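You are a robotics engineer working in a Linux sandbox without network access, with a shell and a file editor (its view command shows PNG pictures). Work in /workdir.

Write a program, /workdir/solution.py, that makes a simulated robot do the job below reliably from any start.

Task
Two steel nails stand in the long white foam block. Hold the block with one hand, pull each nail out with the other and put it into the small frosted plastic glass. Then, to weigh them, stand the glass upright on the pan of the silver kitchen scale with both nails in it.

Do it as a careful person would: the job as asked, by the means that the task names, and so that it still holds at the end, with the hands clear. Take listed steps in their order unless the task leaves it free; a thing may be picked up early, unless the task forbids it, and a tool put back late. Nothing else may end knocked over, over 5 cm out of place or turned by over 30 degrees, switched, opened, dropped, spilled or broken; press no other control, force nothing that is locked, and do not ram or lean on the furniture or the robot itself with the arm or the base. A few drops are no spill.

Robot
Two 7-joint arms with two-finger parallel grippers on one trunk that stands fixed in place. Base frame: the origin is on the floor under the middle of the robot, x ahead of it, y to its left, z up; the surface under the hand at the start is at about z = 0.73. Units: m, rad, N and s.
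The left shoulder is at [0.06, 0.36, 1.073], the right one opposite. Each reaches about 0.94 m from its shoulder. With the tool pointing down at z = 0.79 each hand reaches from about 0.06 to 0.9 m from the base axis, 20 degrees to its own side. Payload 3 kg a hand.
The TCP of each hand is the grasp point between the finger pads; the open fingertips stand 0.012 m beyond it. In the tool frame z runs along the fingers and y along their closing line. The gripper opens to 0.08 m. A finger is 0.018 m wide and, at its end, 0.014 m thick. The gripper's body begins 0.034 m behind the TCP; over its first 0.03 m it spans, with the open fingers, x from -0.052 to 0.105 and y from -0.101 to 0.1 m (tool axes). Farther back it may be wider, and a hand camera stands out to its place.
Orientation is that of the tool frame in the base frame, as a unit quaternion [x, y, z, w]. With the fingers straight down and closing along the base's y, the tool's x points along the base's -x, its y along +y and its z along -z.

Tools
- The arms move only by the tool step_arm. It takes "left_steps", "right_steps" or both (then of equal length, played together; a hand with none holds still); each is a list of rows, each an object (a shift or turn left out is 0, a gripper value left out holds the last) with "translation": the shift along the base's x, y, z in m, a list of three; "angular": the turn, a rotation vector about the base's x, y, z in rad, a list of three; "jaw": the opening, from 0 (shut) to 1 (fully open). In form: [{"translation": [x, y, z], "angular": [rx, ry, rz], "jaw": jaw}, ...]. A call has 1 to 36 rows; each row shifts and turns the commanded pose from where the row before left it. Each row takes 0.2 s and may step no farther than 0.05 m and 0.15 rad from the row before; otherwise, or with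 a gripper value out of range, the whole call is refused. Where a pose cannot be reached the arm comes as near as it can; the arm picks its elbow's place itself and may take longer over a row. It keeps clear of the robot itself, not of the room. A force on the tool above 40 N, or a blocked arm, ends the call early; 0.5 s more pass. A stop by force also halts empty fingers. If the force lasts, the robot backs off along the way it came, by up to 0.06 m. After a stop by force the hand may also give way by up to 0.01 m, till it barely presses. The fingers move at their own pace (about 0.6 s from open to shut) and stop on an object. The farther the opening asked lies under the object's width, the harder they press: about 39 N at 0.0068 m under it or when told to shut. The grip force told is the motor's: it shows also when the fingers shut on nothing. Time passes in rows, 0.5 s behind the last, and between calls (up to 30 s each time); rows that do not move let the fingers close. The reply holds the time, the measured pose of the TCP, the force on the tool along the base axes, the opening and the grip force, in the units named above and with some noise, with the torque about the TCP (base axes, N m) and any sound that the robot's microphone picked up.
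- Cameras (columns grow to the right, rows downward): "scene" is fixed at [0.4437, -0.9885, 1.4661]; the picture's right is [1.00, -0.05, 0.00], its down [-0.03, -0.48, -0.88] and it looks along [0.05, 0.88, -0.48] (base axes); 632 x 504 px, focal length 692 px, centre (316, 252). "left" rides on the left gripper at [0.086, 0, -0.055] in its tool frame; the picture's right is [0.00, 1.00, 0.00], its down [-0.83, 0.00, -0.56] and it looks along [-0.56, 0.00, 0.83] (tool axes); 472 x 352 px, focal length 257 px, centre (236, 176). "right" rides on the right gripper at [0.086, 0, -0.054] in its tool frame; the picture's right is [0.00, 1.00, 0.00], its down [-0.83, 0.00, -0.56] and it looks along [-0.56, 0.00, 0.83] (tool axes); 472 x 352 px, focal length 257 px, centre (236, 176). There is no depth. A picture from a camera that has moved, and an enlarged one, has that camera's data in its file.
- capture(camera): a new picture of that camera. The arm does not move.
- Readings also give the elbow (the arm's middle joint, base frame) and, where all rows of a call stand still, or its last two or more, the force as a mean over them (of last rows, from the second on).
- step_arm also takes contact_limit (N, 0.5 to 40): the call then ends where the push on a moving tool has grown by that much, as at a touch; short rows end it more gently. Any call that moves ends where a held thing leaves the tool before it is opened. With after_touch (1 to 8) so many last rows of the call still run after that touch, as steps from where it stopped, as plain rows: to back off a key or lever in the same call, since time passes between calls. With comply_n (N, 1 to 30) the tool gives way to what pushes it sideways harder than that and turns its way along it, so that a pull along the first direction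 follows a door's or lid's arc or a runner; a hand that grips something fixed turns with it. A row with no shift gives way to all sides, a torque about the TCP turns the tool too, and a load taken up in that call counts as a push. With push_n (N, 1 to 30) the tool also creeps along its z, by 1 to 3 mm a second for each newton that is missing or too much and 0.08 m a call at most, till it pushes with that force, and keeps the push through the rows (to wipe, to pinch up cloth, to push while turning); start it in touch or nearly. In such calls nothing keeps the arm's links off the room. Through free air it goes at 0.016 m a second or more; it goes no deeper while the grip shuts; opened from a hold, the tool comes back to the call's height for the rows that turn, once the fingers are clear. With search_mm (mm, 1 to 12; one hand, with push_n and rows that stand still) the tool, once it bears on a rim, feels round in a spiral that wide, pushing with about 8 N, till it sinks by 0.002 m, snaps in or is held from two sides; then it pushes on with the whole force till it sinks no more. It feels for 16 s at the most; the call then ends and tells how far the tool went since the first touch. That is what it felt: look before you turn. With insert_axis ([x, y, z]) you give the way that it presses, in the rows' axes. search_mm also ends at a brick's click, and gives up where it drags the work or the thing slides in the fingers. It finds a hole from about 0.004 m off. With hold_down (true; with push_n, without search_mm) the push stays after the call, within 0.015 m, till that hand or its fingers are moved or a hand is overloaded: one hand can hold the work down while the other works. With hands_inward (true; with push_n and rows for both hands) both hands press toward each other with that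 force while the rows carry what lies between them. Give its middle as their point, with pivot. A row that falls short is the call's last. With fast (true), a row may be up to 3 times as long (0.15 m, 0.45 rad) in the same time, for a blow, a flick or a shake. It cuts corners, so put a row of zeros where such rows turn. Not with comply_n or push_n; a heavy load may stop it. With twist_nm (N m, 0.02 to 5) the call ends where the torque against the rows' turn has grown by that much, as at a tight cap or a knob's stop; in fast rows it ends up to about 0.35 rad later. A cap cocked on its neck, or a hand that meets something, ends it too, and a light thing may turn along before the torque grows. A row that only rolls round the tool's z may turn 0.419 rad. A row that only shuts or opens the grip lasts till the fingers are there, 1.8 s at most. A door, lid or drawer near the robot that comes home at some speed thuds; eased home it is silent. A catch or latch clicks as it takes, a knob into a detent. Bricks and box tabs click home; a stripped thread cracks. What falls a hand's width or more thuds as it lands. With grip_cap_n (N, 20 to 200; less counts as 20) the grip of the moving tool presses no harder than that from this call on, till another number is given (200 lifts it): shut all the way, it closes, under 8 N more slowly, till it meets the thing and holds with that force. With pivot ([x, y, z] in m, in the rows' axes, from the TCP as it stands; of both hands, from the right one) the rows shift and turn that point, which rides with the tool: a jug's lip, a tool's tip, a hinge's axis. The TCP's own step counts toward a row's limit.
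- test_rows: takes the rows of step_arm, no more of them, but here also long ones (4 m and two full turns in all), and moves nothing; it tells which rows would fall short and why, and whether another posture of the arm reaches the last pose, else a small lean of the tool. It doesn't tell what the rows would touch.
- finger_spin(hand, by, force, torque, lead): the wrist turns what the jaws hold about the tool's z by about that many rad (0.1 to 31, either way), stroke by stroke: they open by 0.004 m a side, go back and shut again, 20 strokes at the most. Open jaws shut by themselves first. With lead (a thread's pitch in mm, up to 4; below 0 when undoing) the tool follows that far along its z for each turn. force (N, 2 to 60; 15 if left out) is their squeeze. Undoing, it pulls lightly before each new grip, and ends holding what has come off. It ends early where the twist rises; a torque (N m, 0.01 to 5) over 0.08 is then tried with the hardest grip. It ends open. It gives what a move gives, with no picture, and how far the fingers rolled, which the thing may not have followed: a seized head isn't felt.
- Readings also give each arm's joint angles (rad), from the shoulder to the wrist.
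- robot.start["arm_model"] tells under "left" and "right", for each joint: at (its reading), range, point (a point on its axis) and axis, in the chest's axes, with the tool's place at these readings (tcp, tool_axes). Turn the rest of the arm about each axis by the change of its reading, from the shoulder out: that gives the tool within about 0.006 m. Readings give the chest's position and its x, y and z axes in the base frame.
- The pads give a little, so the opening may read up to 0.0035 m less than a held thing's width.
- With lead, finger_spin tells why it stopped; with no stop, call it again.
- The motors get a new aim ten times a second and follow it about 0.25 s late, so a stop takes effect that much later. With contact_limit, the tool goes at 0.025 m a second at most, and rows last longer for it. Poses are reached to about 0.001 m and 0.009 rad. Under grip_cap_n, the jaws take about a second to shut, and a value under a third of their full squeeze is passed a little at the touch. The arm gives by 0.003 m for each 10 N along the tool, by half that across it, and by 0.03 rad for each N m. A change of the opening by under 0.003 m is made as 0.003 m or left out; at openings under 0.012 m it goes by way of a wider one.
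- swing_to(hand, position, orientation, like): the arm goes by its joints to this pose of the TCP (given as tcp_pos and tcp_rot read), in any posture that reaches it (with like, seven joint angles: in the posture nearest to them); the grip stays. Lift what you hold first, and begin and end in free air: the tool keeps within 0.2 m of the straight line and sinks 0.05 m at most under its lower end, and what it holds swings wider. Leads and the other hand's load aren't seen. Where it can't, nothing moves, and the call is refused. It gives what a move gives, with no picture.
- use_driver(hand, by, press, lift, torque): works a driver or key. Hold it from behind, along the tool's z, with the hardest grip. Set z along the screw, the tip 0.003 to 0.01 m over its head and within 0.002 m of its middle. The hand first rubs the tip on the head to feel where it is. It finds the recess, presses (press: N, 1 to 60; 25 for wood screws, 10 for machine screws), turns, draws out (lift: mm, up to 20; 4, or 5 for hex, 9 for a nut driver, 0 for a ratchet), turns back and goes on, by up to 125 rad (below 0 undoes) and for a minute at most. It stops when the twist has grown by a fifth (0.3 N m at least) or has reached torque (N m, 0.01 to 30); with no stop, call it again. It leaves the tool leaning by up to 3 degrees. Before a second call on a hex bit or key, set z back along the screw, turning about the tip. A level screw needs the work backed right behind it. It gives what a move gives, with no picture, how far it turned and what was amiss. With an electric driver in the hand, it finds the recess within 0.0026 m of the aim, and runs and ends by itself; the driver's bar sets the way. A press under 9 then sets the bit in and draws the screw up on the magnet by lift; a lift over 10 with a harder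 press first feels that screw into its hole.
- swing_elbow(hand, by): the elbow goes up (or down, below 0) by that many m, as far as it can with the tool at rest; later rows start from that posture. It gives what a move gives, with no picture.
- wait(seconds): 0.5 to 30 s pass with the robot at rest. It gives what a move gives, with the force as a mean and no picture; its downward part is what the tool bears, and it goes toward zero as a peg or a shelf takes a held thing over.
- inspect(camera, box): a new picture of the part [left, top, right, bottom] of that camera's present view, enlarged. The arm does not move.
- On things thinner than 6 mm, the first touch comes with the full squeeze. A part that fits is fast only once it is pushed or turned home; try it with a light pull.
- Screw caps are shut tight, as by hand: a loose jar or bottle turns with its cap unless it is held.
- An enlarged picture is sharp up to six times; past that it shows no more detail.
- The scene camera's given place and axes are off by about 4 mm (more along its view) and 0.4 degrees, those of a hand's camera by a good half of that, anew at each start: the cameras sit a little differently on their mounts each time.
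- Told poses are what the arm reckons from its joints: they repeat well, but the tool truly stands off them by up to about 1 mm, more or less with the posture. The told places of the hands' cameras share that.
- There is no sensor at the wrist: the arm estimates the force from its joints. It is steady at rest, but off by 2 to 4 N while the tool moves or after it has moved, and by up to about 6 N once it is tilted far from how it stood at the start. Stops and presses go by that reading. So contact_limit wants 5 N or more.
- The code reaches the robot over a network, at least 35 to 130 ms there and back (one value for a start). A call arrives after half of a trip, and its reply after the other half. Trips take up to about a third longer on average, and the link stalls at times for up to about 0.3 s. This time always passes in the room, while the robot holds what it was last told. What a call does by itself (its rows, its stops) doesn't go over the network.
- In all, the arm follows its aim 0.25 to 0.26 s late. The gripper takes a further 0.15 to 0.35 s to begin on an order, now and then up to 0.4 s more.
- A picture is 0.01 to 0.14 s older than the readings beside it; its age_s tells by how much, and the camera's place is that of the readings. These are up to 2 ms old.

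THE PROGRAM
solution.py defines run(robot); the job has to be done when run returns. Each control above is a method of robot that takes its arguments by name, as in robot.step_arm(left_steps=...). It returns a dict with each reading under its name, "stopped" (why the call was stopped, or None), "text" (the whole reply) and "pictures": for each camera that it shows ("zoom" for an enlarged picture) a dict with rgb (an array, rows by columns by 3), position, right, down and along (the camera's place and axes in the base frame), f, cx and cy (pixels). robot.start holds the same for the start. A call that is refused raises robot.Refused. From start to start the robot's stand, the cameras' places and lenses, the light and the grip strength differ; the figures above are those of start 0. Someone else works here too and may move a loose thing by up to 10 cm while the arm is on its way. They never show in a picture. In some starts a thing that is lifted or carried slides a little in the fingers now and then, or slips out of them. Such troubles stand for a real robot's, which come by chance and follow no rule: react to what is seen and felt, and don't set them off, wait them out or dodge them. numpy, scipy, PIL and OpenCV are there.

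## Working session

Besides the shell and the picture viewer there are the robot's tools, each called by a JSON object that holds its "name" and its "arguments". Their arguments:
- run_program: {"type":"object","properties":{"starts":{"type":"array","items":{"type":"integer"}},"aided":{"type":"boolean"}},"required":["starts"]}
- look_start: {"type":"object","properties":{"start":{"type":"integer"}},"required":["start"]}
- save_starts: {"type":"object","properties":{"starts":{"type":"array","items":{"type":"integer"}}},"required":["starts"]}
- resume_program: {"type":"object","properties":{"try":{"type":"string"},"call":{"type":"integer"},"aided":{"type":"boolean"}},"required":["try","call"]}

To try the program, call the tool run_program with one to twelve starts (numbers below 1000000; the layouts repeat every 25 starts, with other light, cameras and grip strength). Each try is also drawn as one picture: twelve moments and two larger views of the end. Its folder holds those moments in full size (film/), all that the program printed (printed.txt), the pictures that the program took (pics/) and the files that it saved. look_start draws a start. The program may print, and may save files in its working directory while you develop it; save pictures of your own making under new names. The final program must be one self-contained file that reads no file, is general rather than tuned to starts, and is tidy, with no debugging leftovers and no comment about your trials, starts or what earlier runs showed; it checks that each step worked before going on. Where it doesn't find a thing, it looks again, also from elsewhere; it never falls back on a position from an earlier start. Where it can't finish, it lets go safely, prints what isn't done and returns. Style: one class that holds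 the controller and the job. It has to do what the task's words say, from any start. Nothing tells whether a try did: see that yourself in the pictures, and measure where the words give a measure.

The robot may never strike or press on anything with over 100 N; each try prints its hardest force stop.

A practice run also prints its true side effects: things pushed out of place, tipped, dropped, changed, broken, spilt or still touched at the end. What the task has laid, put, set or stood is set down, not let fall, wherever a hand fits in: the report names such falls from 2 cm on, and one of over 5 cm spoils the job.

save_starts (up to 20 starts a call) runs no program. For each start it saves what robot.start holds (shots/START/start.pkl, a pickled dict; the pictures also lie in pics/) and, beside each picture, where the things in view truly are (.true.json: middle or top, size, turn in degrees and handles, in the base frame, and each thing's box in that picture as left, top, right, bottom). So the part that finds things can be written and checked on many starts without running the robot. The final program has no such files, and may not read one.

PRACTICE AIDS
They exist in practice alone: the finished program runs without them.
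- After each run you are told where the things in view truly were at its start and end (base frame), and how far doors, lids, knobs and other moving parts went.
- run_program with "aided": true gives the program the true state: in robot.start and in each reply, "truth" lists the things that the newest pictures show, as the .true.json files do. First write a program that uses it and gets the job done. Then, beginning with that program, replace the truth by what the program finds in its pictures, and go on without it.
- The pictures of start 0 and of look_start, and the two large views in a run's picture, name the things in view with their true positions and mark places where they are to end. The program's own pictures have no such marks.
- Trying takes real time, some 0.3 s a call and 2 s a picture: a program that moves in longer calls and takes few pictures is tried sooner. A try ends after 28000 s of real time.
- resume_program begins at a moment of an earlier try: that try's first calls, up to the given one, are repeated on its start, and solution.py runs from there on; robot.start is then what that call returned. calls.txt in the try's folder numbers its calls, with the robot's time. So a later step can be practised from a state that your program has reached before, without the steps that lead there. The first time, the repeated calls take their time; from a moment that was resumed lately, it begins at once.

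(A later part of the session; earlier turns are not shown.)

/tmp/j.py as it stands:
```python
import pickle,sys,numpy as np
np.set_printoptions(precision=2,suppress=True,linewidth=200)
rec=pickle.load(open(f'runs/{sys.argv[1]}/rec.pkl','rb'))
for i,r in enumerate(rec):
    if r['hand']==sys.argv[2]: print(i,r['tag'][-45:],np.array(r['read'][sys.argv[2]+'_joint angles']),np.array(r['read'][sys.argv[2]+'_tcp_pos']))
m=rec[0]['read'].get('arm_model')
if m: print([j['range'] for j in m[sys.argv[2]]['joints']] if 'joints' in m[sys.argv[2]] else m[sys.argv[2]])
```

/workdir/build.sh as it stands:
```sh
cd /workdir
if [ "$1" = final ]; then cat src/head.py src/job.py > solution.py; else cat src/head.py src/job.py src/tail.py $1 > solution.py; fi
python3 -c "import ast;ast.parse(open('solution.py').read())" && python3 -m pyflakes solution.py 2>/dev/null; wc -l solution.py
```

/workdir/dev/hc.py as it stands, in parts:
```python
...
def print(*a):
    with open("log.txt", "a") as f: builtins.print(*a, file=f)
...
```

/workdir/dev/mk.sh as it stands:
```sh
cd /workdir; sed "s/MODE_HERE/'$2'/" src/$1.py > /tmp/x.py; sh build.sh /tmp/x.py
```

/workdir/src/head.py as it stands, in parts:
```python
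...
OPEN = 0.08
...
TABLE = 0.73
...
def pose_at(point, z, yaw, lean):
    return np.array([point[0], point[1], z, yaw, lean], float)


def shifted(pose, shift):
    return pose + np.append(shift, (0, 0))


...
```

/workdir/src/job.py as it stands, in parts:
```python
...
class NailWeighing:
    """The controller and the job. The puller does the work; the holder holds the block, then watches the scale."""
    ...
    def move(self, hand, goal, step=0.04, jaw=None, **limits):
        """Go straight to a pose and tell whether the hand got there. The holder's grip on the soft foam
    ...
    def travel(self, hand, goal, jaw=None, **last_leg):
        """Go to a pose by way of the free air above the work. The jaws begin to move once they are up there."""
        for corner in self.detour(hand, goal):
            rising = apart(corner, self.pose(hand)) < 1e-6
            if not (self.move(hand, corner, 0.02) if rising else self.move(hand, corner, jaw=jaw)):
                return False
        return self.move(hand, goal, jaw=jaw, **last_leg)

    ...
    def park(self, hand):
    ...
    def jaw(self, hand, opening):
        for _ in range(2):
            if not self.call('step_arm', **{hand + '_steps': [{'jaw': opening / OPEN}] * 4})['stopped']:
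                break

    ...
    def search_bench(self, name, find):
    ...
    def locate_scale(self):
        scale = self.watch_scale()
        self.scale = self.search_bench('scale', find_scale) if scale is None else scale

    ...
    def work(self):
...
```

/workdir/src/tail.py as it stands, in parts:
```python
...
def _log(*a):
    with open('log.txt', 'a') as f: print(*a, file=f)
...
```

{"name": "run_program", "arguments": {"starts": [2,4,7,8], "aided": true}}

```text
start 2: the program ran to its end; ended at 144 s after 116 calls; force stops 0; side effects: none; picture: runs/034_start2/film.png
truly, at the start (base frame, m): polystyrene foam block middle [0.75, 0.15, 0.776], turned -180.0 degrees; frosted plastic glass middle [0.75, 0.0, 0.763], turned 90.0 degrees; kitchen scale pan top [0.412, 0.07, 0.748], turned 90.0 degrees; plastic bowl middle [0.62, -0.13, 0.761], turned 90.0 degrees; plastic bowl middle [0.506, 0.424, 0.761], turned 90.0 degrees; wooden cube middle [0.705, -0.275, 0.75], turned 60.0 degrees; wooden cube middle [0.52, -0.262, 0.75], turned 98.0 degrees; wooden cube middle [0.645, -0.345, 0.75], turned 102.0 degrees; steel nail middle [0.701, 0.153, 0.835], turned -180.0 degrees; steel nail middle [0.795, 0.152, 0.835], turned -180.0 degrees; wooden cube middle [0.615, -0.405, 0.75], turned 117.0 degrees; crumpled tissue middle [0.357, 0.545, 0.747], its own corners [[0.381, 0.6, 0.752], [0.391, 0.606, 0.759], [0.292, 0.575, 0.739], [0.296, 0.576, 0.734]], 28% lying open; teaspoon middle [0.39, 0.24, 0.737], turned 170.0 degrees; kitchen scale tare button middle [0.516, 0.125, 0.749], slid to -0.0 (shut 0.0, open 0.002); deep plastic plate middle [0.338, 0.535, 0.746], turned 90.0 degrees; funnel middle [0.35, -0.15, 0.792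], turned 110.0 degrees
truly, at the end (base frame, m): polystyrene foam block middle [0.75, 0.151, 0.776], turned -180.0 degrees; frosted plastic glass middle [0.408, 0.066, 0.781], turned 91.0 degrees; kitchen scale pan top [0.412, 0.07, 0.748], turned 90.0 degrees; steel nail middle [0.421, 0.075, 0.787], turned -169.0 degrees; steel nail middle [0.418, 0.065, 0.785], turned -173.0 degrees; kitchen scale middle [0.43, 0.07, 0.739], turned 90.0 degrees; plastic bowl middle [0.506, 0.424, 0.761], turned 90.0 degrees; teaspoon middle [0.39, 0.24, 0.737], turned 170.0 degrees; kitchen scale tare button middle [0.516, 0.125, 0.749], slid to -0.0 (shut 0.0, open 0.002); funnel middle [0.35, -0.15, 0.792], turned 110.0 degrees; crumpled tissue middle [0.357, 0.545, 0.747], its own corners [[0.381, 0.6, 0.752], [0.391, 0.606, 0.759], [0.292, 0.575, 0.739], [0.296, 0.576, 0.734]], 28% lying open; deep plastic plate middle [0.338, 0.535, 0.746], turned 90.0 degrees; plastic bowl middle [0.62, -0.13, 0.761], turned 90.0 degrees; wooden cube middle [0.52, -0.262, 0.75], turned 98.0 degrees
truly, parts that move: kitchen scale tare button slides from 0 (shut) to 2 (open) mm: -0 at the start, -0 to -0 on the way, -0 at the end
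Done: the glass stands on the scale with both nails in it.

start 4: the program ran to its end; ended at 132 s after 116 calls; force stops 0; side effects: none; picture: runs/034_start4/film.png
truly, at the start (base frame, m): polystyrene foam block middle [0.75, 0.05, 0.776], turned -180.0 degrees; frosted plastic glass middle [0.75, -0.1, 0.763], turned 90.0 degrees; kitchen scale pan top [0.412, -0.03, 0.748], turned 90.0 degrees; steel nail middle [0.701, 0.053, 0.835], turned -180.0 degrees; plastic bowl middle [0.506, 0.324, 0.761], turned 90.0 degrees; steel nail middle [0.795, 0.052, 0.835], turned -180.0 degrees; kitchen scale tare button middle [0.516, 0.025, 0.749], slid to -0.0 (shut 0.0, open 0.002); plastic bowl middle [0.62, -0.23, 0.761], turned 90.0 degrees; teaspoon middle [0.39, 0.14, 0.737], turned 170.0 degrees; wooden cube middle [0.52, -0.362, 0.75], turned 98.0 degrees; funnel middle [0.35, -0.25, 0.792], turned 110.0 degrees; kitchen scale middle [0.43, -0.03, 0.739], turned 90.0 degrees; wooden cube middle [0.705, -0.375, 0.75], turned 60.0 degrees; wooden cube middle [0.645, -0.445, 0.75], turned 102.0 degrees; crumpled tissue middle [0.357, 0.445, 0.747], its own corners [[0.382, 0.5, 0.752], [0.391, 0.506, 0.759], [0.292, 0.475, 0.739], [0.296, 0.476, 0.734]], 28% lying open; plastic spoon middle [0.933, 0.346, 0.785], turned 31.0 degrees
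truly, at the end (base frame, m): polystyrene foam block middle [0.751, 0.052, 0.776], turned -180.0 degrees; frosted plastic glass middle [0.411, -0.031, 0.781], turned 92.0 degrees; kitchen scale pan top [0.412, -0.03, 0.748], turned 90.0 degrees; steel nail middle [0.402, -0.039, 0.786], turned -157.0 degrees; steel nail middle [0.411, -0.037, 0.784], turned -177.0 degrees; kitchen scale middle [0.43, -0.03, 0.739], turned 90.0 degrees; plastic bowl middle [0.506, 0.324, 0.761], turned 90.0 degrees; teaspoon middle [0.39, 0.14, 0.737], turned 170.0 degrees; kitchen scale tare button middle [0.516, 0.025, 0.749], slid to -0.0 (shut 0.0, open 0.002); funnel middle [0.35, -0.25, 0.792], turned 110.0 degrees; crumpled tissue middle [0.357, 0.445, 0.747], its own corners [[0.382, 0.5, 0.752], [0.391, 0.506, 0.759], [0.292, 0.475, 0.739], [0.296, 0.476, 0.734]], 28% lying open; deep plastic plate middle [0.338, 0.435, 0.746], turned 90.0 degrees; plastic bowl middle [0.62, -0.23, 0.761], turned 90.0 degrees; wooden cube middle [0.52, -0.362, 0.75], turned 98.0 degrees
truly, parts that move: kitchen scale tare button slides from 0 (shut) to 2 (open) mm: -0 at the start, -0 to -0 on the way, -0 at the end
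Done: the glass stands on the scale with both nails in it.

start 7: the program ran to its end; ended at 142 s after 117 calls; force stops 0; side effects: none; picture: runs/034_start7/film.png
truly, at the start (base frame, m): polystyrene foam block middle [0.75, 0.05, 0.776], turned -180.0 degrees; frosted plastic glass middle [0.75, -0.1, 0.763], turned 90.0 degrees; kitchen scale pan top [0.412, -0.03, 0.748], turned 90.0 degrees; plastic bowl middle [0.62, -0.23, 0.761], turned 90.0 degrees; wooden cube middle [0.52, -0.362, 0.75], turned 98.0 degrees; funnel middle [0.35, -0.25, 0.792], turned 110.0 degrees; plastic bowl middle [0.506, 0.324, 0.761], turned 90.0 degrees; kitchen scale middle [0.43, -0.03, 0.739], turned 90.0 degrees; steel nail middle [0.701, 0.053, 0.835], turned -180.0 degrees; kitchen scale tare button middle [0.516, 0.025, 0.749], slid to -0.0 (shut 0.0, open 0.002); teaspoon middle [0.39, 0.14, 0.737], turned 170.0 degrees; wooden cube middle [0.705, -0.375, 0.75], turned 60.0 degrees; wooden cube middle [0.645, -0.445, 0.75], turned 102.0 degrees; sorting tray middle [0.37, -0.46, 0.745], turned 93.0 degrees; steel nail middle [0.795, 0.052, 0.835], turned -180.0 degrees; wooden cube middle [0.615, -0.505, 0.75], turned 117.0 degrees
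truly, at the end (base frame, m): polystyrene foam block middle [0.751, 0.051, 0.776], turned 180.0 degrees; frosted plastic glass middle [0.412, -0.034, 0.781], turned 91.0 degrees; kitchen scale pan top [0.412, -0.03, 0.748], turned 90.0 degrees; steel nail middle [0.398, -0.039, 0.787], turned 161.0 degrees; steel nail middle [0.426, -0.03, 0.787], turned -178.0 degrees; kitchen scale middle [0.43, -0.03, 0.739], turned 90.0 degrees; plastic bowl middle [0.506, 0.324, 0.761], turned 90.0 degrees; teaspoon middle [0.39, 0.14, 0.737], turned 170.0 degrees; kitchen scale tare button middle [0.516, 0.025, 0.749], slid to -0.0 (shut 0.0, open 0.002); funnel middle [0.35, -0.25, 0.792], turned 110.0 degrees; crumpled tissue middle [0.357, 0.445, 0.747], its own corners [[0.382, 0.5, 0.752], [0.391, 0.506, 0.759], [0.292, 0.475, 0.739], [0.296, 0.476, 0.734]], 28% lying open; deep plastic plate middle [0.338, 0.435, 0.746], turned 90.0 degrees; plastic bowl middle [0.62, -0.23, 0.761], turned 90.0 degrees; wooden cube middle [0.52, -0.362, 0.75], turned 98.0 degrees
truly, parts that move: kitchen scale tare button slides from 0 (shut) to 2 (open) mm: -0 at the start, -0 to -0 on the way, -0 at the end
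Done: the glass stands on the scale with both nails in it.

start 8: the program ran to its end; ended at 337 s after 274 calls; force stops 0; side effects: none; picture: runs/034_start8/film.png
truly, at the start (base frame, m): polystyrene foam block middle [0.75, 0.15, 0.776], turned -180.0 degrees; frosted plastic glass middle [0.75, 0.0, 0.763], turned 90.0 degrees; kitchen scale pan top [0.412, 0.07, 0.748], turned 90.0 degrees; plastic bowl middle [0.62, -0.13, 0.761], turned 90.0 degrees; wooden cube middle [0.52, -0.262, 0.75], turned 98.0 degrees; steel nail middle [0.701, 0.153, 0.835], turned -180.0 degrees; wooden cube middle [0.705, -0.275, 0.75], turned 60.0 degrees; wooden cube middle [0.645, -0.345, 0.75], turned 102.0 degrees; wooden cube middle [0.615, -0.405, 0.75], turned 117.0 degrees; steel nail middle [0.795, 0.152, 0.835], turned -180.0 degrees; plastic bowl middle [0.506, 0.424, 0.761], turned 90.0 degrees; kitchen scale tare button middle [0.516, 0.125, 0.749], slid to -0.0 (shut 0.0, open 0.002); funnel middle [0.35, -0.15, 0.792], turned 110.0 degrees; wooden cube middle [0.51, -0.452, 0.75], turned 68.0 degrees; wooden cube middle [0.715, -0.46, 0.75], turned 131.0 degrees; teaspoon middle [0.39, 0.24, 0.737], turned 170.0 degrees
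truly, at the end (base frame, m): polystyrene foam block middle [0.756, 0.151, 0.776], turned 180.0 degrees; frosted plastic glass middle [0.412, 0.071, 0.781], turned 56.0 degrees; kitchen scale pan top [0.412, 0.07, 0.748], turned 90.0 degrees; steel nail middle [0.409, 0.08, 0.785], turned 90.0 degrees; steel nail middle [0.418, 0.083, 0.785], turned 98.0 degrees; funnel middle [0.35, -0.15, 0.792], turned 110.0 degrees; kitchen scale middle [0.43, 0.07, 0.739], turned 90.0 degrees; kitchen scale tare button middle [0.516, 0.125, 0.749], slid to -0.0 (shut 0.0, open 0.002); wooden cube middle [0.52, -0.262, 0.75], turned 98.0 degrees; teaspoon middle [0.39, 0.24, 0.737], turned 170.0 degrees; sorting tray middle [0.37, -0.36, 0.745], turned 93.0 degrees; plastic bowl middle [0.62, -0.13, 0.761], turned 90.0 degrees; wooden cube middle [0.645, -0.345, 0.75], turned 102.0 degrees; wooden cube middle [0.615, -0.405, 0.75], turned 117.0 degrees; wooden cube middle [0.705, -0.275, 0.75], turned 60.0 degrees; plastic bowl middle [0.506, 0.424, 0.761], turned 90.0 degrees
truly, parts that move: kitchen scale tare button slides from 0 (shut) to 2 (open) mm: -0 at the start, -0 to -0 on the way, -0 at the end
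Done: the glass stands on the scale with both nails in it.
```

```bash
cd /workdir && for s in 8; do echo "== $s"; grep -n "INJECT\|find_lying\|passed its limit\|thud\|count_nails \|roomiest None\|>swing\|TRUE MOVE\|slide_block>move" runs/034_start$s/log.txt | cut -c1-170 | uniq | head -70; done; sh dev/mk.sh x4 'glass 180 -100 90'
```

```text
== 8
47:         count_nails 1
73:         count_nails 2
103:INJECT glass 0.813 2
135:         find_lying_glass [0.7448, 0.0348, 197.3238]
142:         roomiest None
178:   TRUE MOVE polystyrene foam block [0.752, 0.151, 0.777] [0.754, 0.262, 0.778] 180.0
179:150.9 r move_block_away>slide_block>move [0.627 0.262 0.803] -0/38 w 0.0795/0.0374 g 0.0/8.5 F [-0.3, -0.2, -2.0]  
213:         find_lying_glass None
216:         find_lying_glass [0.7451, 0.035, 197.2162]
245:         count_nails 1
253:         count_nails 1
261:         count_nails 0
267:224.0 l do_job>park>swing [0.5  0.34 1.03] -153/0 w 0.0798/0.0798 g 0.1/0.1 F [0.1, 0.3, -1.1]  
292:         find_lying_nail None
297:         find_lying_nail None
302:         find_lying_nail None
307:         find_lying_nail None
329:275.0 r hold_block>unwind>swing [ 0.5   -0.34   1.031] 0/0 w 0.0798/0.0798 g 0.1/0.1 F [-0.1, -1.9, 1.0]  
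342:   TRUE MOVE polystyrene foam block [0.755, 0.263, 0.777] [0.755, 0.151, 0.778] 180.0
343:295.5 r put_block_back>slide_block>move [0.627 0.152 0.804] -0/38 w 0.0798/0.0386 g 0.0/6.0 F [0.2, 0.2, -0.2]  
386:         count_nails 2
1274 solution.py
```

```bash
cd /workdir && cat > src/x5.py <<'EOF'

# practice only: the robot itself pushes the scale away first, then does the job from the old belief
MODE = MODE_HERE
def run(robot):
    c = NailWeighing(robot)
    try:
        c.block = c.search_bench('foam block', find_block); c.glass = c.search_bench('glass', find_glass)
        c.park('right'); c.locate_scale(); scale = c.scale; c.park('left')
        y0 = int(round(c.block[1] / 0.05)) - 1
        for kind in MODE.split()[y0].split('+'):
            s = c.scale
            if kind == 'back': a, d = s[:2] + (0.135, 0), np.array([-0.115, 0, 0])
            if kind == 'half': a, d = s[:2] + (0.135, 0), np.array([-0.075, 0, 0])
            if kind == 'left': a, d = s[:2] + (0.0, -0.11), np.array([0, 0.085, 0])
            if kind == 'right': a, d = s[:2] + (0.0, 0.11), np.array([0, -0.06, 0])
            h = 'right'; yaw = 0 if kind in ('back', 'half') else 90
            p = pose_at(a, TABLE + 0.018, yaw if kind != 'left' else 110, 0)
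            c.travel(h, p, jaw=0, step=0.015); c.move(h, shifted(p, d), 0.008); c.move(h, shifted(p, 0.9*d), 0.008); c.park(h); c.locate_scale(); c.park('left')
        c.jaw('right', OPEN)
        _log('INJECT', scale, c.scale)
        d = NailWeighing(robot); d.readings = c.readings
        locate, stale = d.locate_scale, [scale]
        def locate2():
            if stale: d.scale = stale.pop()
            else: locate()
        d.locate_scale = locate2
        d.work()
    except Exception: _log(_tb.format_exc()); print(_tb.format_exc()[-300:])
    _pickle.dump(_rec, open('rec.pkl', 'wb'))
EOF
sh dev/mk.sh x5 'left back half+right'
```

```text
1273 solution.py
```

{"name": "run_program", "arguments": {"starts": [0,1,2], "aided": true}}

```text
start 0: the program ran to its end; ended at 135 s after 108 calls; force stops 0; side effects: scale was pushed out of place; picture: runs/035_start0/film.png
truly, at the start (base frame, m): polystyrene foam block middle [0.75, 0.1, 0.776], turned -180.0 degrees; frosted plastic glass middle [0.75, -0.05, 0.763], turned 90.0 degrees; kitchen scale pan top [0.412, 0.02, 0.748], turned 90.0 degrees; plastic bowl middle [0.62, -0.18, 0.761], turned 90.0 degrees; wooden cube middle [0.52, -0.312, 0.75], turned 98.0 degrees; wooden cube middle [0.705, -0.325, 0.75], turned 60.0 degrees; steel nail middle [0.701, 0.103, 0.835], turned -180.0 degrees; funnel middle [0.35, -0.2, 0.792], turned 110.0 degrees; plastic bowl middle [0.506, 0.374, 0.761], turned 90.0 degrees; wooden cube middle [0.645, -0.395, 0.75], turned 102.0 degrees; kitchen scale tare button middle [0.516, 0.075, 0.749], slid to -0.0 (shut 0.0, open 0.002); kitchen scale middle [0.43, 0.02, 0.739], turned 90.0 degrees; teaspoon middle [0.39, 0.19, 0.737],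 turned 170.0 degrees; steel nail middle [0.795, 0.102, 0.835], turned -180.0 degrees; wooden cube middle [0.615, -0.455, 0.75], turned 117.0 degrees; sorting tray middle [0.37, -0.41, 0.745], turned 93.0 degrees
truly, at the end (base frame, m): polystyrene foam block middle [0.75, 0.101, 0.776], turned -180.0 degrees; frosted plastic glass middle [0.313, 0.022, 0.781], turned 90.0 degrees; kitchen scale pan top [0.314, 0.02, 0.748], turned 90.0 degrees; steel nail middle [0.301, 0.016, 0.787], turned 158.0 degrees; steel nail middle [0.326, 0.028, 0.786], turned 167.0 degrees; kitchen scale middle [0.332, 0.02, 0.739], turned 90.0 degrees; kitchen scale tare button middle [0.417, 0.076, 0.749], slid to -0.0 (shut 0.0, open 0.002); teaspoon middle [0.39, 0.19, 0.737], turned 170.0 degrees; funnel middle [0.35, -0.2, 0.792], turned 110.0 degrees; plastic bowl middle [0.506, 0.374, 0.761], turned 90.0 degrees; deep plastic plate middle [0.338, 0.485, 0.746], turned 90.0 degrees; crumpled tissue middle [0.357, 0.495, 0.747], its own corners [[0.381, 0.55, 0.752], [0.391, 0.556, 0.759], [0.292, 0.525, 0.739], [0.296, 0.526, 0.734]], 28% lying open
truly, parts that move: kitchen scale tare button slides from 0 (shut) to 2 (open) mm: -0 at the start, -0 to -0 on the way, -0 at the end
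Done: the glass stands on the scale with both nails in it.

start 1: the program ran to its end; ended at 142 s after 108 calls; force stops 0; side effects: scale was pushed out of place; picture: runs/035_start1/film.png
truly, at the start (base frame, m): polystyrene foam block middle [0.75, 0.05, 0.776], turned -180.0 degrees; frosted plastic glass middle [0.75, -0.1, 0.763], turned 90.0 degrees; kitchen scale pan top [0.412, -0.03, 0.748], turned 90.0 degrees; plastic bowl middle [0.62, -0.23, 0.761], turned 90.0 degrees; wooden cube middle [0.52, -0.362, 0.75], turned 98.0 degrees; wooden cube middle [0.705, -0.375, 0.75], turned 60.0 degrees; steel nail middle [0.701, 0.053, 0.835], turned -180.0 degrees; wooden cube middle [0.645, -0.445, 0.75], turned 102.0 degrees; plastic bowl middle [0.506, 0.324, 0.761], turned 90.0 degrees; wooden cube middle [0.615, -0.505, 0.75], turned 117.0 degrees; kitchen scale tare button middle [0.516, 0.025, 0.749], slid to -0.0 (shut 0.0, open 0.002); funnel middle [0.35, -0.25, 0.792], turned 110.0 degrees; steel nail middle [0.795, 0.052, 0.835], turned -180.0 degrees; teaspoon middle [0.39, 0.14, 0.737], turned 170.0 degrees; wooden cube middle [0.51, -0.552, 0.75], turned 68.0 degrees; wooden cube middle [0.715, -0.56, 0.75], turned 131.0 degrees
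truly, at the end (base frame, m): polystyrene foam block middle [0.752, 0.048, 0.776], turned 180.0 degrees; frosted plastic glass middle [0.404, 0.043, 0.781], turned 90.0 degrees; kitchen scale pan top [0.406, 0.04, 0.748], turned 94.0 degrees; steel nail middle [0.39, 0.037, 0.786], turned -173.0 degrees; steel nail middle [0.418, 0.045, 0.787], turned 178.0 degrees; kitchen scale middle [0.424, 0.042, 0.739], turned 94.0 degrees; plastic bowl middle [0.506, 0.324, 0.761], turned 90.0 degrees; kitchen scale tare button middle [0.506, 0.103, 0.749], slid to -0.0 (shut 0.0, open 0.002); teaspoon middle [0.39, 0.14, 0.737], turned 170.0 degrees; crumpled tissue middle [0.357, 0.445, 0.747], its own corners [[0.381, 0.5, 0.752], [0.391, 0.506, 0.759], [0.292, 0.475, 0.739], [0.296, 0.476, 0.734]], 28% lying open; deep plastic plate middle [0.338, 0.435, 0.746], turned 90.0 degrees; funnel middle [0.35, -0.25, 0.792], turned 110.0 degrees; plastic bowl middle [0.62, -0.23, 0.761], turned 90.0 degrees; hex key middle [0.376, 0.623, 0.732], turned 45.0 degrees
truly, parts that move: kitchen scale tare button slides from 0 (shut) to 2 (open) mm: -0 at the start, -0 to -0 on the way, -0 at the end
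Done: the glass stands on the scale with both nails in it.

start 2: the program ran to its end; ended at 172 s after 120 calls; force stops 0; side effects: scale was pushed out of place; picture: runs/035_start2/film.png
truly, at the start (base frame, m): polystyrene foam block middle [0.75, 0.15, 0.776], turned -180.0 degrees; frosted plastic glass middle [0.75, 0.0, 0.763], turned 90.0 degrees; kitchen scale pan top [0.412, 0.07, 0.748], turned 90.0 degrees; plastic bowl middle [0.62, -0.13, 0.761], turned 90.0 degrees; plastic bowl middle [0.506, 0.424, 0.761], turned 90.0 degrees; wooden cube middle [0.705, -0.275, 0.75], turned 60.0 degrees; wooden cube middle [0.52, -0.262, 0.75], turned 98.0 degrees; wooden cube middle [0.645, -0.345, 0.75], turned 102.0 degrees; steel nail middle [0.701, 0.153, 0.835], turned -180.0 degrees; steel nail middle [0.795, 0.152, 0.835], turned -180.0 degrees; wooden cube middle [0.615, -0.405, 0.75], turned 117.0 degrees; crumpled tissue middle [0.357, 0.545, 0.747], its own corners [[0.381, 0.6, 0.752], [0.391, 0.606, 0.759], [0.292, 0.575, 0.739], [0.296, 0.576, 0.734]], 28% lying open; teaspoon middle [0.39, 0.24, 0.737], turned 170.0 degrees; kitchen scale tare button middle [0.516, 0.125, 0.749], slid to -0.0 (shut 0.0, open 0.002); deep plastic plate middle [0.338, 0.535, 0.746], turned 90.0 degrees; funnel middle [0.35, -0.15, 0.792], turned 110.0 degrees
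truly, at the end (base frame, m): polystyrene foam block middle [0.836, 0.101, 0.776], turned -180.0 degrees; frosted plastic glass middle [0.349, 0.017, 0.781], turned 90.0 degrees; kitchen scale pan top [0.35, 0.023, 0.748], turned 90.0 degrees; steel nail middle [0.335, 0.012, 0.787], turned 173.0 degrees; steel nail middle [0.358, 0.027, 0.786], turned 172.0 degrees; kitchen scale middle [0.368, 0.024, 0.739], turned 90.0 degrees; funnel middle [0.35, -0.15, 0.792], turned 110.0 degrees; teaspoon middle [0.39, 0.24, 0.737], turned 170.0 degrees; kitchen scale tare button middle [0.454, 0.079, 0.749], slid to -0.0 (shut 0.0, open 0.002); plastic bowl middle [0.506, 0.424, 0.761], turned 90.0 degrees; deep plastic plate middle [0.338, 0.535, 0.746], turned 90.0 degrees; crumpled tissue middle [0.357, 0.545, 0.747], its own corners [[0.381, 0.6, 0.752], [0.391, 0.606, 0.759], [0.292, 0.575, 0.739], [0.296, 0.576, 0.734]], 28% lying open; plastic bowl middle [0.62, -0.13, 0.761], turned 90.0 degrees; wooden cube middle [0.52, -0.262, 0.75], turned 98.0 degrees
truly, parts that move: kitchen scale tare button slides from 0 (shut) to 2 (open) mm: -0 at the start, -0 to -0 on the way, -0 at the end
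Done: the glass stands on the scale with both nails in it.
```

```bash
cd /workdir && grep -n "TRUE MOVE" runs/035_start2/log.txt | cut -c1-150; grep -B3 "TRUE MOVE poly" runs/035_start2/log.txt | cut -c1-150; for d in runs/024_* runs/03[1-5]_*; do echo "$d $(grep -c 'loosen_nail>jaw' $d/log.txt) $(grep 'pull_nail>close_puller' $d/log.txt | sed 's/.*\] //; s/^.* w /w /' | head -0) $(grep 'pull_nail>close_puller' $d/log.txt | awk '{for(i=1;i<=NF;i++) if($i=="w") printf "%s %s | ", $(i+1), $(i+3)}')"; done; grep -m3 -A6 "hold_block>jaw" runs/024_start131/log.txt | cut -c1-260
```

```text
14:   TRUE MOVE kitchen scale [0.43, 0.07, 0.739] [0.368, 0.071, 0.739] 89.0
25:   TRUE MOVE kitchen scale [0.368, 0.071, 0.739] [0.368, 0.024, 0.739] 90.0
109:   TRUE MOVE polystyrene foam block [0.752, 0.151, 0.776] [0.836, 0.101, 0.776] -180.0
         count_nails 2
125.7 l weigh>release_block>jaw [0.625 0.15  0.801] 0/38 w 0.0801/0.0801 g 0.0/0.1 F [0.4, 1.1, 0.0]  
126.7 l weigh>release_block>move [0.575 0.151 0.861] 0/38 w 0.0801/0.0801 g 0.1/0.1 F [0.4, 1.7, -1.1]  
   TRUE MOVE polystyrene foam block [0.752, 0.151, 0.776] [0.836, 0.101, 0.776] -180.0
runs/024_start1120 0  0.0429/0.0023 3.8/35.9 | 0.0429/0.0026 3.6/36.0 | 
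runs/024_start1231 0  0.0427/0.0025 2.3/36.3 | 0.0428/0.0025 2.3/36.7 | 
runs/024_start131 0  0.043/0.0024 2.7/30.1 | 0.0427/0.0024 2.6/30.0 | 
runs/024_start1342 0  0.0425/0.0025 2.6/29.2 | 0.0425/0.0025 3.2/29.4 | 
runs/024_start242 1  0.0432/0.0024 3.1/27.9 | 0.0428/0.0024 2.4/27.5 | 
runs/024_start353 0  0.0428/0.0026 2.8/36.3 | 0.0428/0.0026 2.7/36.1 | 
runs/024_start464 0  0.0407/0.0026 5.2/28.2 | 0.0407/0.0024 4.8/28.5 | 
runs/024_start575 0  0.0432/0.0022 2.5/22.1 | 0.0432/0.0026 1.8/22.5 | 
runs/024_start686 0  0.0406/0.0026 4.1/37.2 | 0.0406/0.0026 3.4/37.3 | 
runs/024_start797 1  0.043/0.0026 3.1/25.3 | 0.043/0.0024 2.4/24.8 | 
runs/024_start808 0  0.0426/0.0027 2.7/33.0 | 0.0426/0.0027 2.4/32.5 | 
runs/024_start919 0  0.0433/0.0025 3.2/24.1 | 0.0433/0.0025 2.8/23.7 | 
runs/031_start0 0  0.0429/0.0026 3.3/39.0 | 0.0429/0.0026 3.4/38.6 | 
runs/031_start1 0  0.0405/0.0025 5.5/39.8 | 0.0404/0.0025 5.2/40.1 | 
runs/031_start2 0  0.0432/0.0024 3.4/25.0 | 0.0432/0.0024 3.3/24.6 | 
runs/031_start3 0  0.0432/0.0025 2.0/21.1 | 0.0432/0.0025 2.6/21.6 | 
runs/031_start4 0  0.0428/0.0025 2.4/31.6 | 0.0428/0.0025 2.9/32.4 | 
runs/031_start5 2  0.0428/0.0025 2.6/37.3 | 0.0428/0.0051 2.7/37.4 | 
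runs/032_start0 0  0.0429/0.0026 3.9/39.1 | 0.0429/0.0026 3.0/39.0 | 
runs/032_start1 0  0.0404/0.0025 5.6/40.0 | 0.0404/0.0025 5.8/40.0 | 
runs/032_start3 0  0.0432/0.0025 2.4/20.7 | 0.0432/0.0025 1.8/21.2 | 
runs/032_start5 0  0.0428/0.0025 2.8/36.6 | 0.0426/0.0025 2.0/36.8 | 
runs/033_start0 0  0.0429/0.0026 3.1/39.4 | 0.0429/0.0026 3.3/39.4 | 
runs/033_start1 0  0.0405/0.0025 5.9/40.1 | 0.0405/0.0025 5.3/40.4 | 
runs/033_start2 0  0.0432/0.0024 3.3/25.3 | 0.0432/0.0024 3.2/25.2 | 
runs/033_start3 0  0.0432/0.0025 2.7/20.7 | 0.0432/0.0025 2.5/21.3 | 
runs/033_start4 0  0.0428/0.0025 2.4/31.8 | 0.0428/0.0025 2.6/32.3 | 
runs/033_start5 4  0.0428/0.0025 3.0/37.1 | 0.0428/0.0051 2.9/36.8 | 
runs/034_start2 0  0.0432/0.0024 2.8/25.4 | 0.0432/0.0024 3.0/25.2 | 
runs/034_start4 0  0.0429/0.0025 2.5/31.6 | 0.0428/0.0025 3.3/32.3 | 
runs/034_start7 0  0.0409/0.0026 5.0/44.3 | 0.0409/0.0026 4.5/44.6 | 
runs/034_start8 0  0.0415/0.0026 4.5/40.5 | 0.0415/0.0026 4.3/40.0 | 
runs/035_start0 0  0.0429/0.0026 3.0/38.4 | 0.0429/0.0026 3.0/39.0 | 
runs/035_start1 0  0.0426/0.0021 4.2/39.6 | 0.0428/0.0024 3.8/40.3 | 
runs/035_start2 0  0.0432/0.0027 2.5/25.4 | 0.0432/0.0024 2.7/25.3 | 
15.4 l fetch_nail>hold_block>jaw [0.627 0.1   0.802] -0/38 w 0.0661/0.0801 g 0.1/0.0 F [1.0, 1.5, 1.8]  
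17.1 l fetch_nail>hold_block>jaw [0.627 0.1   0.802] -0/38 w 0.0427/0.0801 g 2.4/0.1 F [1.9, 1.0, 2.7]  ['heard: pop']
21.5 r pull_nail>travel>move [ 0.751 -0.049  0.951] 216/-0 w 0.0427/0.0801 g 2.7/0.1 F [1.0, -1.2, 1.1]  ['heard: snap']
         roomiest [0.703, 0.101, 0.859, 215.687, 0.0]
23.2 r pull_nail>travel>move [0.702 0.102 0.904] 216/0 w 0.0427/0.0357 g 2.5/0.2 F [0.2, -1.3, 2.4]  
      pic 5 right fetch_nail>pull_nail>look
         find_standing_nails [[0.7023, 0.1026]]
25.7 r fetch_nail>pull_nail>move [0.702 0.102 0.859] 216/-0 w 0.0427/0.0357 g 2.4/0.2 F [-0.4, -0.4, 2.3]  
```

```bash
cd /workdir && sed -n 1,100p runs/033_start5/log.txt | grep -v "pic \|find_block\|find_glass" | cut -c1-215; python3 /tmp/j.py 033_start5 right | head -14 | cut -c1-150;  python3 /tmp/j.py 024_start242 right | head -14 | cut -c1-150
```

```text
1.2 l park>travel>move [0.5   0.34  1.029] 0/0 w 0.08/0.08 g 0.1/0.0 F [1.4, -0.1, 0.3]  
2.4 r first_sight>travel>move [ 0.607 -0.14   1.046] 10/-5 w 0.08/0.08 g 0.1/0.0 F [-0.5, -0.8, -1.3]  
5.9 r first_sight>travel>move [0.732 0.032 0.986] 81/10 w 0.08/0.08 g 0.1/0.1 F [0.9, -1.0, -0.3]  
         find_standing_nails [[0.7952, 0.1506], [0.7032, 0.1506]]
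8.4 l hold_block>travel>move [0.558 0.15  0.932] 1/38 w 0.08/0.08 g 0.0/0.1 F [0.1, 0.1, 0.2]  
9.6 l fetch_nail>hold_block>move [0.592 0.149 0.842] 0/38 w 0.08/0.08 g 0.0/0.1 F [1.1, 0.1, 0.2]  
12.7 l fetch_nail>hold_block>move [0.626 0.15  0.8  ] 0/38 w 0.08/0.08 g 0.0/0.0 F [-0.5, 0.3, 1.1]  
14.9 l fetch_nail>hold_block>jaw [0.626 0.15  0.8  ] 0/38 w 0.066/0.08 g 0.0/0.0 F [0.6, 0.8, 1.5]  
16.7 l fetch_nail>hold_block>jaw [0.626 0.15  0.8  ] 0/38 w 0.0428/0.08 g 2.3/0.0 F [0.8, -0.1, 2.2]  
21.1 r step_aside>travel>move [ 0.752 -0.     0.951] 208/-0 w 0.0428/0.08 g 2.4/0.0 F [0.2, -0.2, -1.4]  
         roomiest [0.703, 0.151, 0.859, 218.445, -10.0]
22.9 r pull_nail>travel>move [0.703 0.15  0.904] 218/-10 w 0.0428/0.0361 g 2.7/0.1 F [1.0, -0.3, -0.4]  
         find_standing_nails [[0.7032, 0.1525]]
25.6 r fetch_nail>pull_nail>move [0.703 0.153 0.86 ] 218/-10 w 0.0428/0.0361 g 2.7/0.1 F [0.3, -1.2, 1.5]  
27.4 r pull_nail>close_puller>jaw [0.703 0.153 0.86 ] 219/-10 w 0.0428/0.0025 g 3.0/37.1 F [-0.8, -0.3, 1.0]  
28.9 r loosen_nail>move_to_height>move [0.703 0.152 0.867] 219/-10 w 0.0428/0.0025 g 2.3/36.7 F [0.3, -0.7, -1.1]  ['heard: pop']
30.3 r pull_nail>move_to_height>move [0.703 0.152 0.9  ] 219/-10 w 0.0428/0.0025 g 2.5/37.6 F [-0.6, -0.6, 0.5]  
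         roomiest [0.745, -0.006, 0.811, 207.343, -17.0]
         gap_between 0.0183
32.1 r come_down_on_glass>travel>move [ 0.744 -0.005  0.9  ] 207/-17 w 0.0428/0.0025 g 2.4/36.9 F [-0.2, 0.1, 0.7]  
33.7 r come_down_on_glass>travel>move [ 0.748 -0.002  0.835] 208/-17 w 0.0428/0.0025 g 1.9/37.2 F [-0.7, -0.5, 0.6]  
35.0 r come_down_on_glass>travel>move [ 0.748 -0.001  0.812] 207/-17 w 0.0426/0.0025 g 2.2/36.9 F [-0.3, -0.7, 1.1]  
36.8 r put_nail_in_glass>open_puller>jaw [ 0.748 -0.001  0.812] 207/-17 w 0.0428/0.0124 g 1.8/0.0 F [-0.3, -0.8, 0.9]  
38.5 r open_puller>move_to_height>move [ 0.748 -0.002  0.899] 207/-17 w 0.0428/0.0124 g 2.3/0.0 F [-0.2, 0.2, 0.4]  
40.2 r count_nails_in_glass>travel>move [ 0.715 -0.019  0.903] 208/-34 w 0.0428/0.08 g 2.8/0.1 F [-1.5, -0.6, 0.9]  
         count_nails 1
         roomiest [0.795, 0.151, 0.859, 214.78, -40.0]
42.8 r pull_nail>travel>move [0.796 0.15  0.905] 215/-39 w 0.0428/0.0359 g 2.5/0.0 F [-0.7, -1.9, 2.5]  
         find_standing_nails [[0.7968, 0.152]]
45.3 r fetch_nail>pull_nail>move [0.796 0.153 0.863] 215/-40 w 0.0428/0.0359 g 2.7/0.0 F [-1.9, -0.5, 2.6]  
47.2 r pull_nail>close_puller>jaw [0.796 0.152 0.863] 215/-40 w 0.0428/0.0051 g 2.9/36.8 F [-1.8, -0.8, 2.2]  
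48.4 r loosen_nail>move_to_height>move [0.796 0.152 0.867] 215/-40 w 0.0428/0.0051 g 2.6/37.2 F [-2.2, -0.3, 1.1]  
49.9 r loosen_nail>move_to_height>move [0.796 0.152 0.863] 215/-40 w 0.0428/0.0051 g 2.5/37.2 F [-3.0, -1.8, 6.0]  
51.9 l pull_nail>loosen_nail>jaw [0.626 0.15  0.8  ] 0/38 w 0.0398/0.0051 g 4.2/37.2 F [1.1, 0.2, -0.4] stopped in row 4 (left hand): the held thing left the tool; the commanded p 
53.4 l pull_nail>loosen_nail>jaw [0.626 0.15  0.8  ] 0/38 w 0.0398/0.0051 g 4.8/36.7 F [1.0, 0.5, -0.3]  
54.6 r loosen_nail>move_to_height>move [0.796 0.153 0.866] 215/-41 w 0.0398/0.0051 g 4.4/37.0 F [-1.8, -1.0, 0.9]  
56.0 r loosen_nail>move_to_height>move [0.797 0.152 0.863] 215/-40 w 0.0398/0.0051 g 4.0/37.2 F [-0.9, -1.2, 2.9] stopped in row 2 (left hand): the held thing left the tool; the commanded p ['heard: pop']
57.3 r loosen_nail>move_to_height>move [0.797 0.152 0.863] 215/-41 w 0.0398/0.0051 g 4.9/36.7 F [-1.9, -1.9, 6.8]  ['heard: snap']
59.0 l pull_nail>loosen_nail>jaw [0.626 0.15  0.8  ] 0/38 w 0.0375/0.0051 g 6.4/37.2 F [0.8, -0.1, 0.6]  
60.2 r loosen_nail>move_to_height>move [0.796 0.152 0.864] 215/-41 w 0.0375/0.0051 g 6.3/37.2 F [0.3, -0.9, 0.2]  
61.0 r loosen_nail>move_to_height>move [0.796 0.152 0.861] 215/-40 w 0.0375/0.0051 g 6.3/37.4 F [-0.2, -1.2, 4.0]  
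62.9 l pull_nail>loosen_nail>jaw [0.626 0.15  0.8  ] 0/38 w 0.0366/0.0051 g 7.3/37.0 F [0.9, 0.4, 0.6]  
64.3 r pull_nail>move_to_height>move [0.796 0.153 0.899] 215/-40 w 0.0366/0.0051 g 7.7/37.4 F [-2.7, -1.0, 2.7]  ['heard: pop']
         roomiest [0.752, 0.001, 0.811, 207.554, -33.0]
         gap_between 0.0087
65.9 r come_down_on_glass>travel>move [0.751 0.    0.9  ] 208/-33 w 0.0366/0.0051 g 8.1/37.2 F [-1.1, -1.2, 2.5]  
67.6 r come_down_on_glass>travel>move [0.754 0.002 0.836] 208/-33 w 0.0368/0.0051 g 8.5/37.3 F [-1.4, -0.9, 2.4]  
69.4 r first_sight>travel>move [0.754 0.002 0.9  ] 208/-33 w 0.0366/0.0051 g 7.5/36.2 F [0.3, -0.9, 1.2]  
71.0 r first_sight>travel>move [ 0.71  -0.002  1.066] 182/-34 w 0.0366/0.0051 g 7.5/37.0 F [-1.5, 0.1, 1.3]  
73.1 r come_down_on_glass>travel>move [0.753 0.003 0.9  ] 208/-33 w 0.0366/0.0051 g 7.8/36.8 F [-1.8, 0.1, 2.2]  
75.3 r come_down_on_glass>travel>move [0.753 0.003 0.811] 208/-33 w 0.0366/0.0051 g 7.9/36.9 F [-1.1, -0.5, 2.2]  
77.1 r put_nail_in_glass>open_puller>jaw [0.753 0.003 0.811] 208/-33 w 0.0366/0.0122 g 7.7/0.1 F [-1.0, -0.5, 2.3]  
78.8 r open_puller>move_to_height>move [0.753 0.002 0.9  ] 208/-33 w 0.0366/0.0122 g 7.8/0.1 F [-1.2, -1.5, 2.4]  
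80.6 r count_nails_in_glass>travel>move [ 0.714 -0.018  0.903] 208/-34 w 0.0366/0.0796 g 7.0/0.0 F [-1.4, -0.7, 1.0]  
         count_nails 2
83.2 l weigh>release_block>jaw [0.627 0.15  0.8  ] 0/38 w 0.0798/0.0796 g 0.1/0.0 F [1.4, 0.2, -0.5]  
84.4 l weigh>release_block>move [0.577 0.15  0.859] 0/38 w 0.0798/0.0796 g 0.1/0.0 F [1.5, 0.4, 0.5]  
   TRUE MOVE polystyrene foam block [0.75, 0.148, 0.777] [0.719, 0.063, 0.776] -179.0
85.9 l weigh>release_block>move [0.576 0.3   0.901] 0/38 w 0.0798/0.0796 g 0.0/0.0 F [1.0, -0.7, 0.3]  
88.6 l park>travel>move [0.5  0.34 1.03] -0/-0 w 0.0798/0.0796 g 0.0/0.0 F [1.5, 0.1, -0.2]  
91.7 l first_sight>travel>move [0.407 0.286 1.043] -85/15 w 0.0798/0.0796 g 0.1/0.0 F [2.5, -0.3, -0.7]  
         find_scale [0.4296, 0.0708, -0.3527]
94.0 r first_sight>travel>move [0.658 0.007 1.067] 185/-34 w 0.0798/0.0796 g 0.0/0.2 F [-0.8, 0.8, 1.7]  
0 search_bench>first_sight>look [ 0.28  0.19  0.1   1.87 -0.    1.16  0.21] [ 0.61 -0.14  1.05]
1 search_bench>first_sight>look [ 0.28  0.19  0.1   1.87 -0.    1.16  0.21] [ 0.61 -0.14  1.05]
2 watch_block>first_sight>look [ 0.29  0.8   0.32  1.16 -0.1   1.1  -0.85] [0.73 0.03 0.99]
3 hold_block>block_is_still_there>look [ 0.29  0.8   0.32  1.16 -0.1   1.1  -0.85] [0.73 0.03 0.99]
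4 hold_block>block_is_still_there>look [ 0.29  0.8   0.32  1.16 -0.1   1.1  -0.85] [0.73 0.03 0.99]
5 fetch_nail>pull_nail>look [ 0.39  1.1   0.55  0.93 -0.56  1.06 -2.94] [0.7  0.15 0.9 ]
6 glass_is_still_there>first_sight>look [ 0.07  0.83  0.51  1.48 -0.58  0.67 -2.82] [ 0.74 -0.01  0.9 ]
7 glass_is_still_there>first_sight>look [ 0.11  0.95  0.47  1.42 -0.62  0.59 -2.81] [ 0.75 -0.    0.83]
8 glass_is_still_there>first_sight>look [ 0.12  0.67  0.32  1.8  -0.83  0.14 -2.52] [ 0.71 -0.02  0.9 ]
9 put_nail_in_glass>count_nails_in_glass>look [ 0.12  0.67  0.32  1.8  -0.83  0.14 -2.52] [ 0.71 -0.02  0.9 ]
10 ut_nail_in_glass>count_nails_in_glass>magnify [ 0.12  0.67  0.32  1.8  -0.83  0.14 -2.52] [ 0.71 -0.02  0.9 ]
11 fetch_nail>pull_nail>look [ 0.35  1.21  0.48  0.9  -0.72  0.45 -2.82] [0.8  0.15 0.91]
12 glass_is_still_there>first_sight>look [-0.25  1.02  0.89  1.55 -1.35  0.53 -2.38] [0.75 0.   0.9 ]
13 glass_is_still_there>first_sight>look [-0.17  1.11  0.79  1.48 -1.42  0.46 -2.33] [0.75 0.   0.84]
0 search_bench>first_sight>look [ 0.26  0.2   0.13  1.86 -0.01  1.17  0.21] [ 0.61 -0.14  1.05]
1 search_bench>first_sight>look [ 0.26  0.2   0.13  1.86 -0.01  1.17  0.21] [ 0.61 -0.14  1.05]
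2 watch_block>first_sight>look [ 0.29  0.8   0.35  1.17 -0.13  1.09 -0.82] [0.73 0.04 0.99]
3 hold_block>block_is_still_there>look [ 0.29  0.8   0.35  1.17 -0.13  1.08 -0.82] [0.72 0.04 0.99]
4 hold_block>block_is_still_there>look [ 0.29  0.8   0.35  1.17 -0.13  1.08 -0.82] [0.73 0.05 0.99]
5 watch_block>first_sight>look [ 0.28  0.79  0.35  1.19 -0.12  1.09 -0.83] [0.73 0.03 0.99]
6 hold_block>block_is_still_there>look [ 0.28  0.79  0.35  1.19 -0.12  1.09 -0.83] [0.73 0.03 0.99]
7 hold_block>block_is_still_there>look [ 0.28  0.79  0.35  1.18 -0.12  1.09 -0.83] [0.73 0.03 0.99]
8 fetch_nail>pull_nail>look [ 0.37  1.09  0.57  0.96 -0.58  1.05 -2.93] [0.7  0.15 0.9 ]
9 glass_is_still_there>first_sight>look [ 0.06  0.84  0.55  1.46 -0.59  0.68 -2.83] [0.74 0.   0.9 ]
10 glass_is_still_there>first_sight>look [ 0.1   0.97  0.48  1.4  -0.64  0.61 -2.8 ] [0.75 0.   0.84]
11 glass_is_still_there>first_sight>look [ 0.11  0.68  0.34  1.78 -0.84  0.16 -2.51] [ 0.72 -0.02  0.9 ]
12 put_nail_in_glass>count_nails_in_glass>look [ 0.11  0.68  0.34  1.78 -0.84  0.16 -2.51] [ 0.72 -0.02  0.9 ]
13 ut_nail_in_glass>count_nails_in_glass>magnify [ 0.11  0.68  0.34  1.78 -0.84  0.16 -2.51] [ 0.72 -0.02  0.9 ]
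```

```bash
cd /workdir && for s in 242 797; do grep -B3 -A4 "loosen_nail>jaw" runs/024_start$s/log.txt | cut -c1-200; done; echo; for d in runs/02[0-4]_* runs/03[1-5]_*; do grep -h "pull_nail>close_puller" $d/log.txt | grep "\[0.79[0-9]* *0.15" | awk -v d=$d '{print d, $4,$5,$6,$7,$8,$9,$10}'; done; grep -h "hold_block>jaw" runs/024_*/log.txt | grep -o "heard.*" | sort | uniq -c
```

```text
57.8 r pull_nail>close_puller>jaw [0.798 0.149 0.859] 215/-35 w 0.0428/0.0024 g 2.4/27.5 F [-0.3, -2.2, 3.5]  
59.1 r loosen_nail>move_to_height>move [0.798 0.15  0.867] 215/-35 w 0.0428/0.0024 g 2.3/28.1 F [-2.7, -1.0, 1.4]  
60.2 r loosen_nail>move_to_height>move [0.798 0.15  0.861] 215/-35 w 0.0432/0.0024 g 2.1/28.0 F [0.7, -0.7, 3.8]  ['heard: pop']
61.8 l pull_nail>loosen_nail>jaw [0.624 0.148 0.802] -0/38 w 0.0412/0.0024 g 3.8/28.4 F [1.5, 1.8, 3.1]  
63.1 r loosen_nail>move_to_height>move [0.798 0.15  0.867] 215/-35 w 0.0412/0.0024 g 3.5/28.0 F [-0.9, -2.3, -0.6]  
64.5 r pull_nail>move_to_height>move [0.798 0.149 0.9  ] 215/-35 w 0.0412/0.0024 g 3.6/28.0 F [-0.4, -2.6, 0.5]  
         roomiest [0.755, 0.002, 0.811, 207.55, -28.0]
         gap_between 0.018
44.8 r pull_nail>close_puller>jaw [0.797 0.153 0.859] 215/-40 w 0.043/0.0024 g 2.4/24.8 F [-0.1, 0.3, -0.9]  
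46.3 r loosen_nail>move_to_height>move [0.797 0.153 0.866] 215/-40 w 0.043/0.0024 g 2.1/25.1 F [1.6, 1.4, -3.4]  
47.3 r loosen_nail>move_to_height>move [0.797 0.153 0.861] 215/-40 w 0.043/0.0024 g 2.5/25.1 F [2.0, 0.1, -1.6]  
49.0 l pull_nail>loosen_nail>jaw [0.628 0.151 0.8  ] 0/38 w 0.0406/0.0024 g 4.1/24.7 F [-0.7, -0.5, 0.8]  ['heard: pop']
50.4 r loosen_nail>move_to_height>move [0.797 0.153 0.867] 215/-40 w 0.0406/0.0024 g 4.1/25.2 F [0.8, 0.4, -2.4]  
51.7 r pull_nail>move_to_height>move [0.797 0.153 0.9  ] 215/-40 w 0.0406/0.0024 g 3.3/25.2 F [1.2, 1.2, -1.8]  
         roomiest [0.753, 0.001, 0.811, 207.503, -33.0]
         gap_between 0.0089

runs/021_start27 [0.797 0.154 0.858] 215/-35 w 0.0429/0.0026 g
runs/022_start2 [0.798 0.155 0.86 ] 215/-35 w 0.0432/0.0024
runs/023_start2 [0.797 0.155 0.859] 215/-35 w 0.0432/0.0024 g
runs/024_start1120 [0.796 0.152 0.859] 215/-35 w 0.0429/0.0026 g
runs/024_start1342 [0.798 0.153 0.859] 230/-40 w 0.0425/0.0025 g
runs/024_start464 [0.797 0.154 0.859] 215/-35 w 0.0407/0.0024 g
runs/024_start797 [0.797 0.153 0.859] 215/-40 w 0.043/0.0024 g
runs/024_start808 [0.796 0.154 0.859] 215/-40 w 0.0426/0.0027 g
runs/024_start919 [0.799 0.152 0.858] 215/-35 w 0.0433/0.0025 g
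runs/031_start2 [0.797 0.155 0.86 ] 215/-35 w 0.0432/0.0024
runs/031_start5 [0.796 0.154 0.863] 215/-40 w 0.0428/0.0051 g
runs/032_start5 [0.797 0.153 0.859] 230/-40 w 0.0426/0.0025 g
runs/033_start2 [0.796 0.154 0.858] 215/-40 w 0.0432/0.0024 g
runs/033_start5 [0.796 0.152 0.863] 215/-40 w 0.0428/0.0051 g
runs/034_start2 [0.797 0.155 0.859] 215/-35 w 0.0432/0.0024 g
runs/034_start8 [0.797 0.152 0.858] 215/-35 w 0.0415/0.0026 g
runs/035_start2 [0.798 0.155 0.859] 215/-35 w 0.0432/0.0024 g
      2 heard: pop']
      2 heard: pop, pop']
      1 heard: snap']
      2 heard: snap, snap']
```

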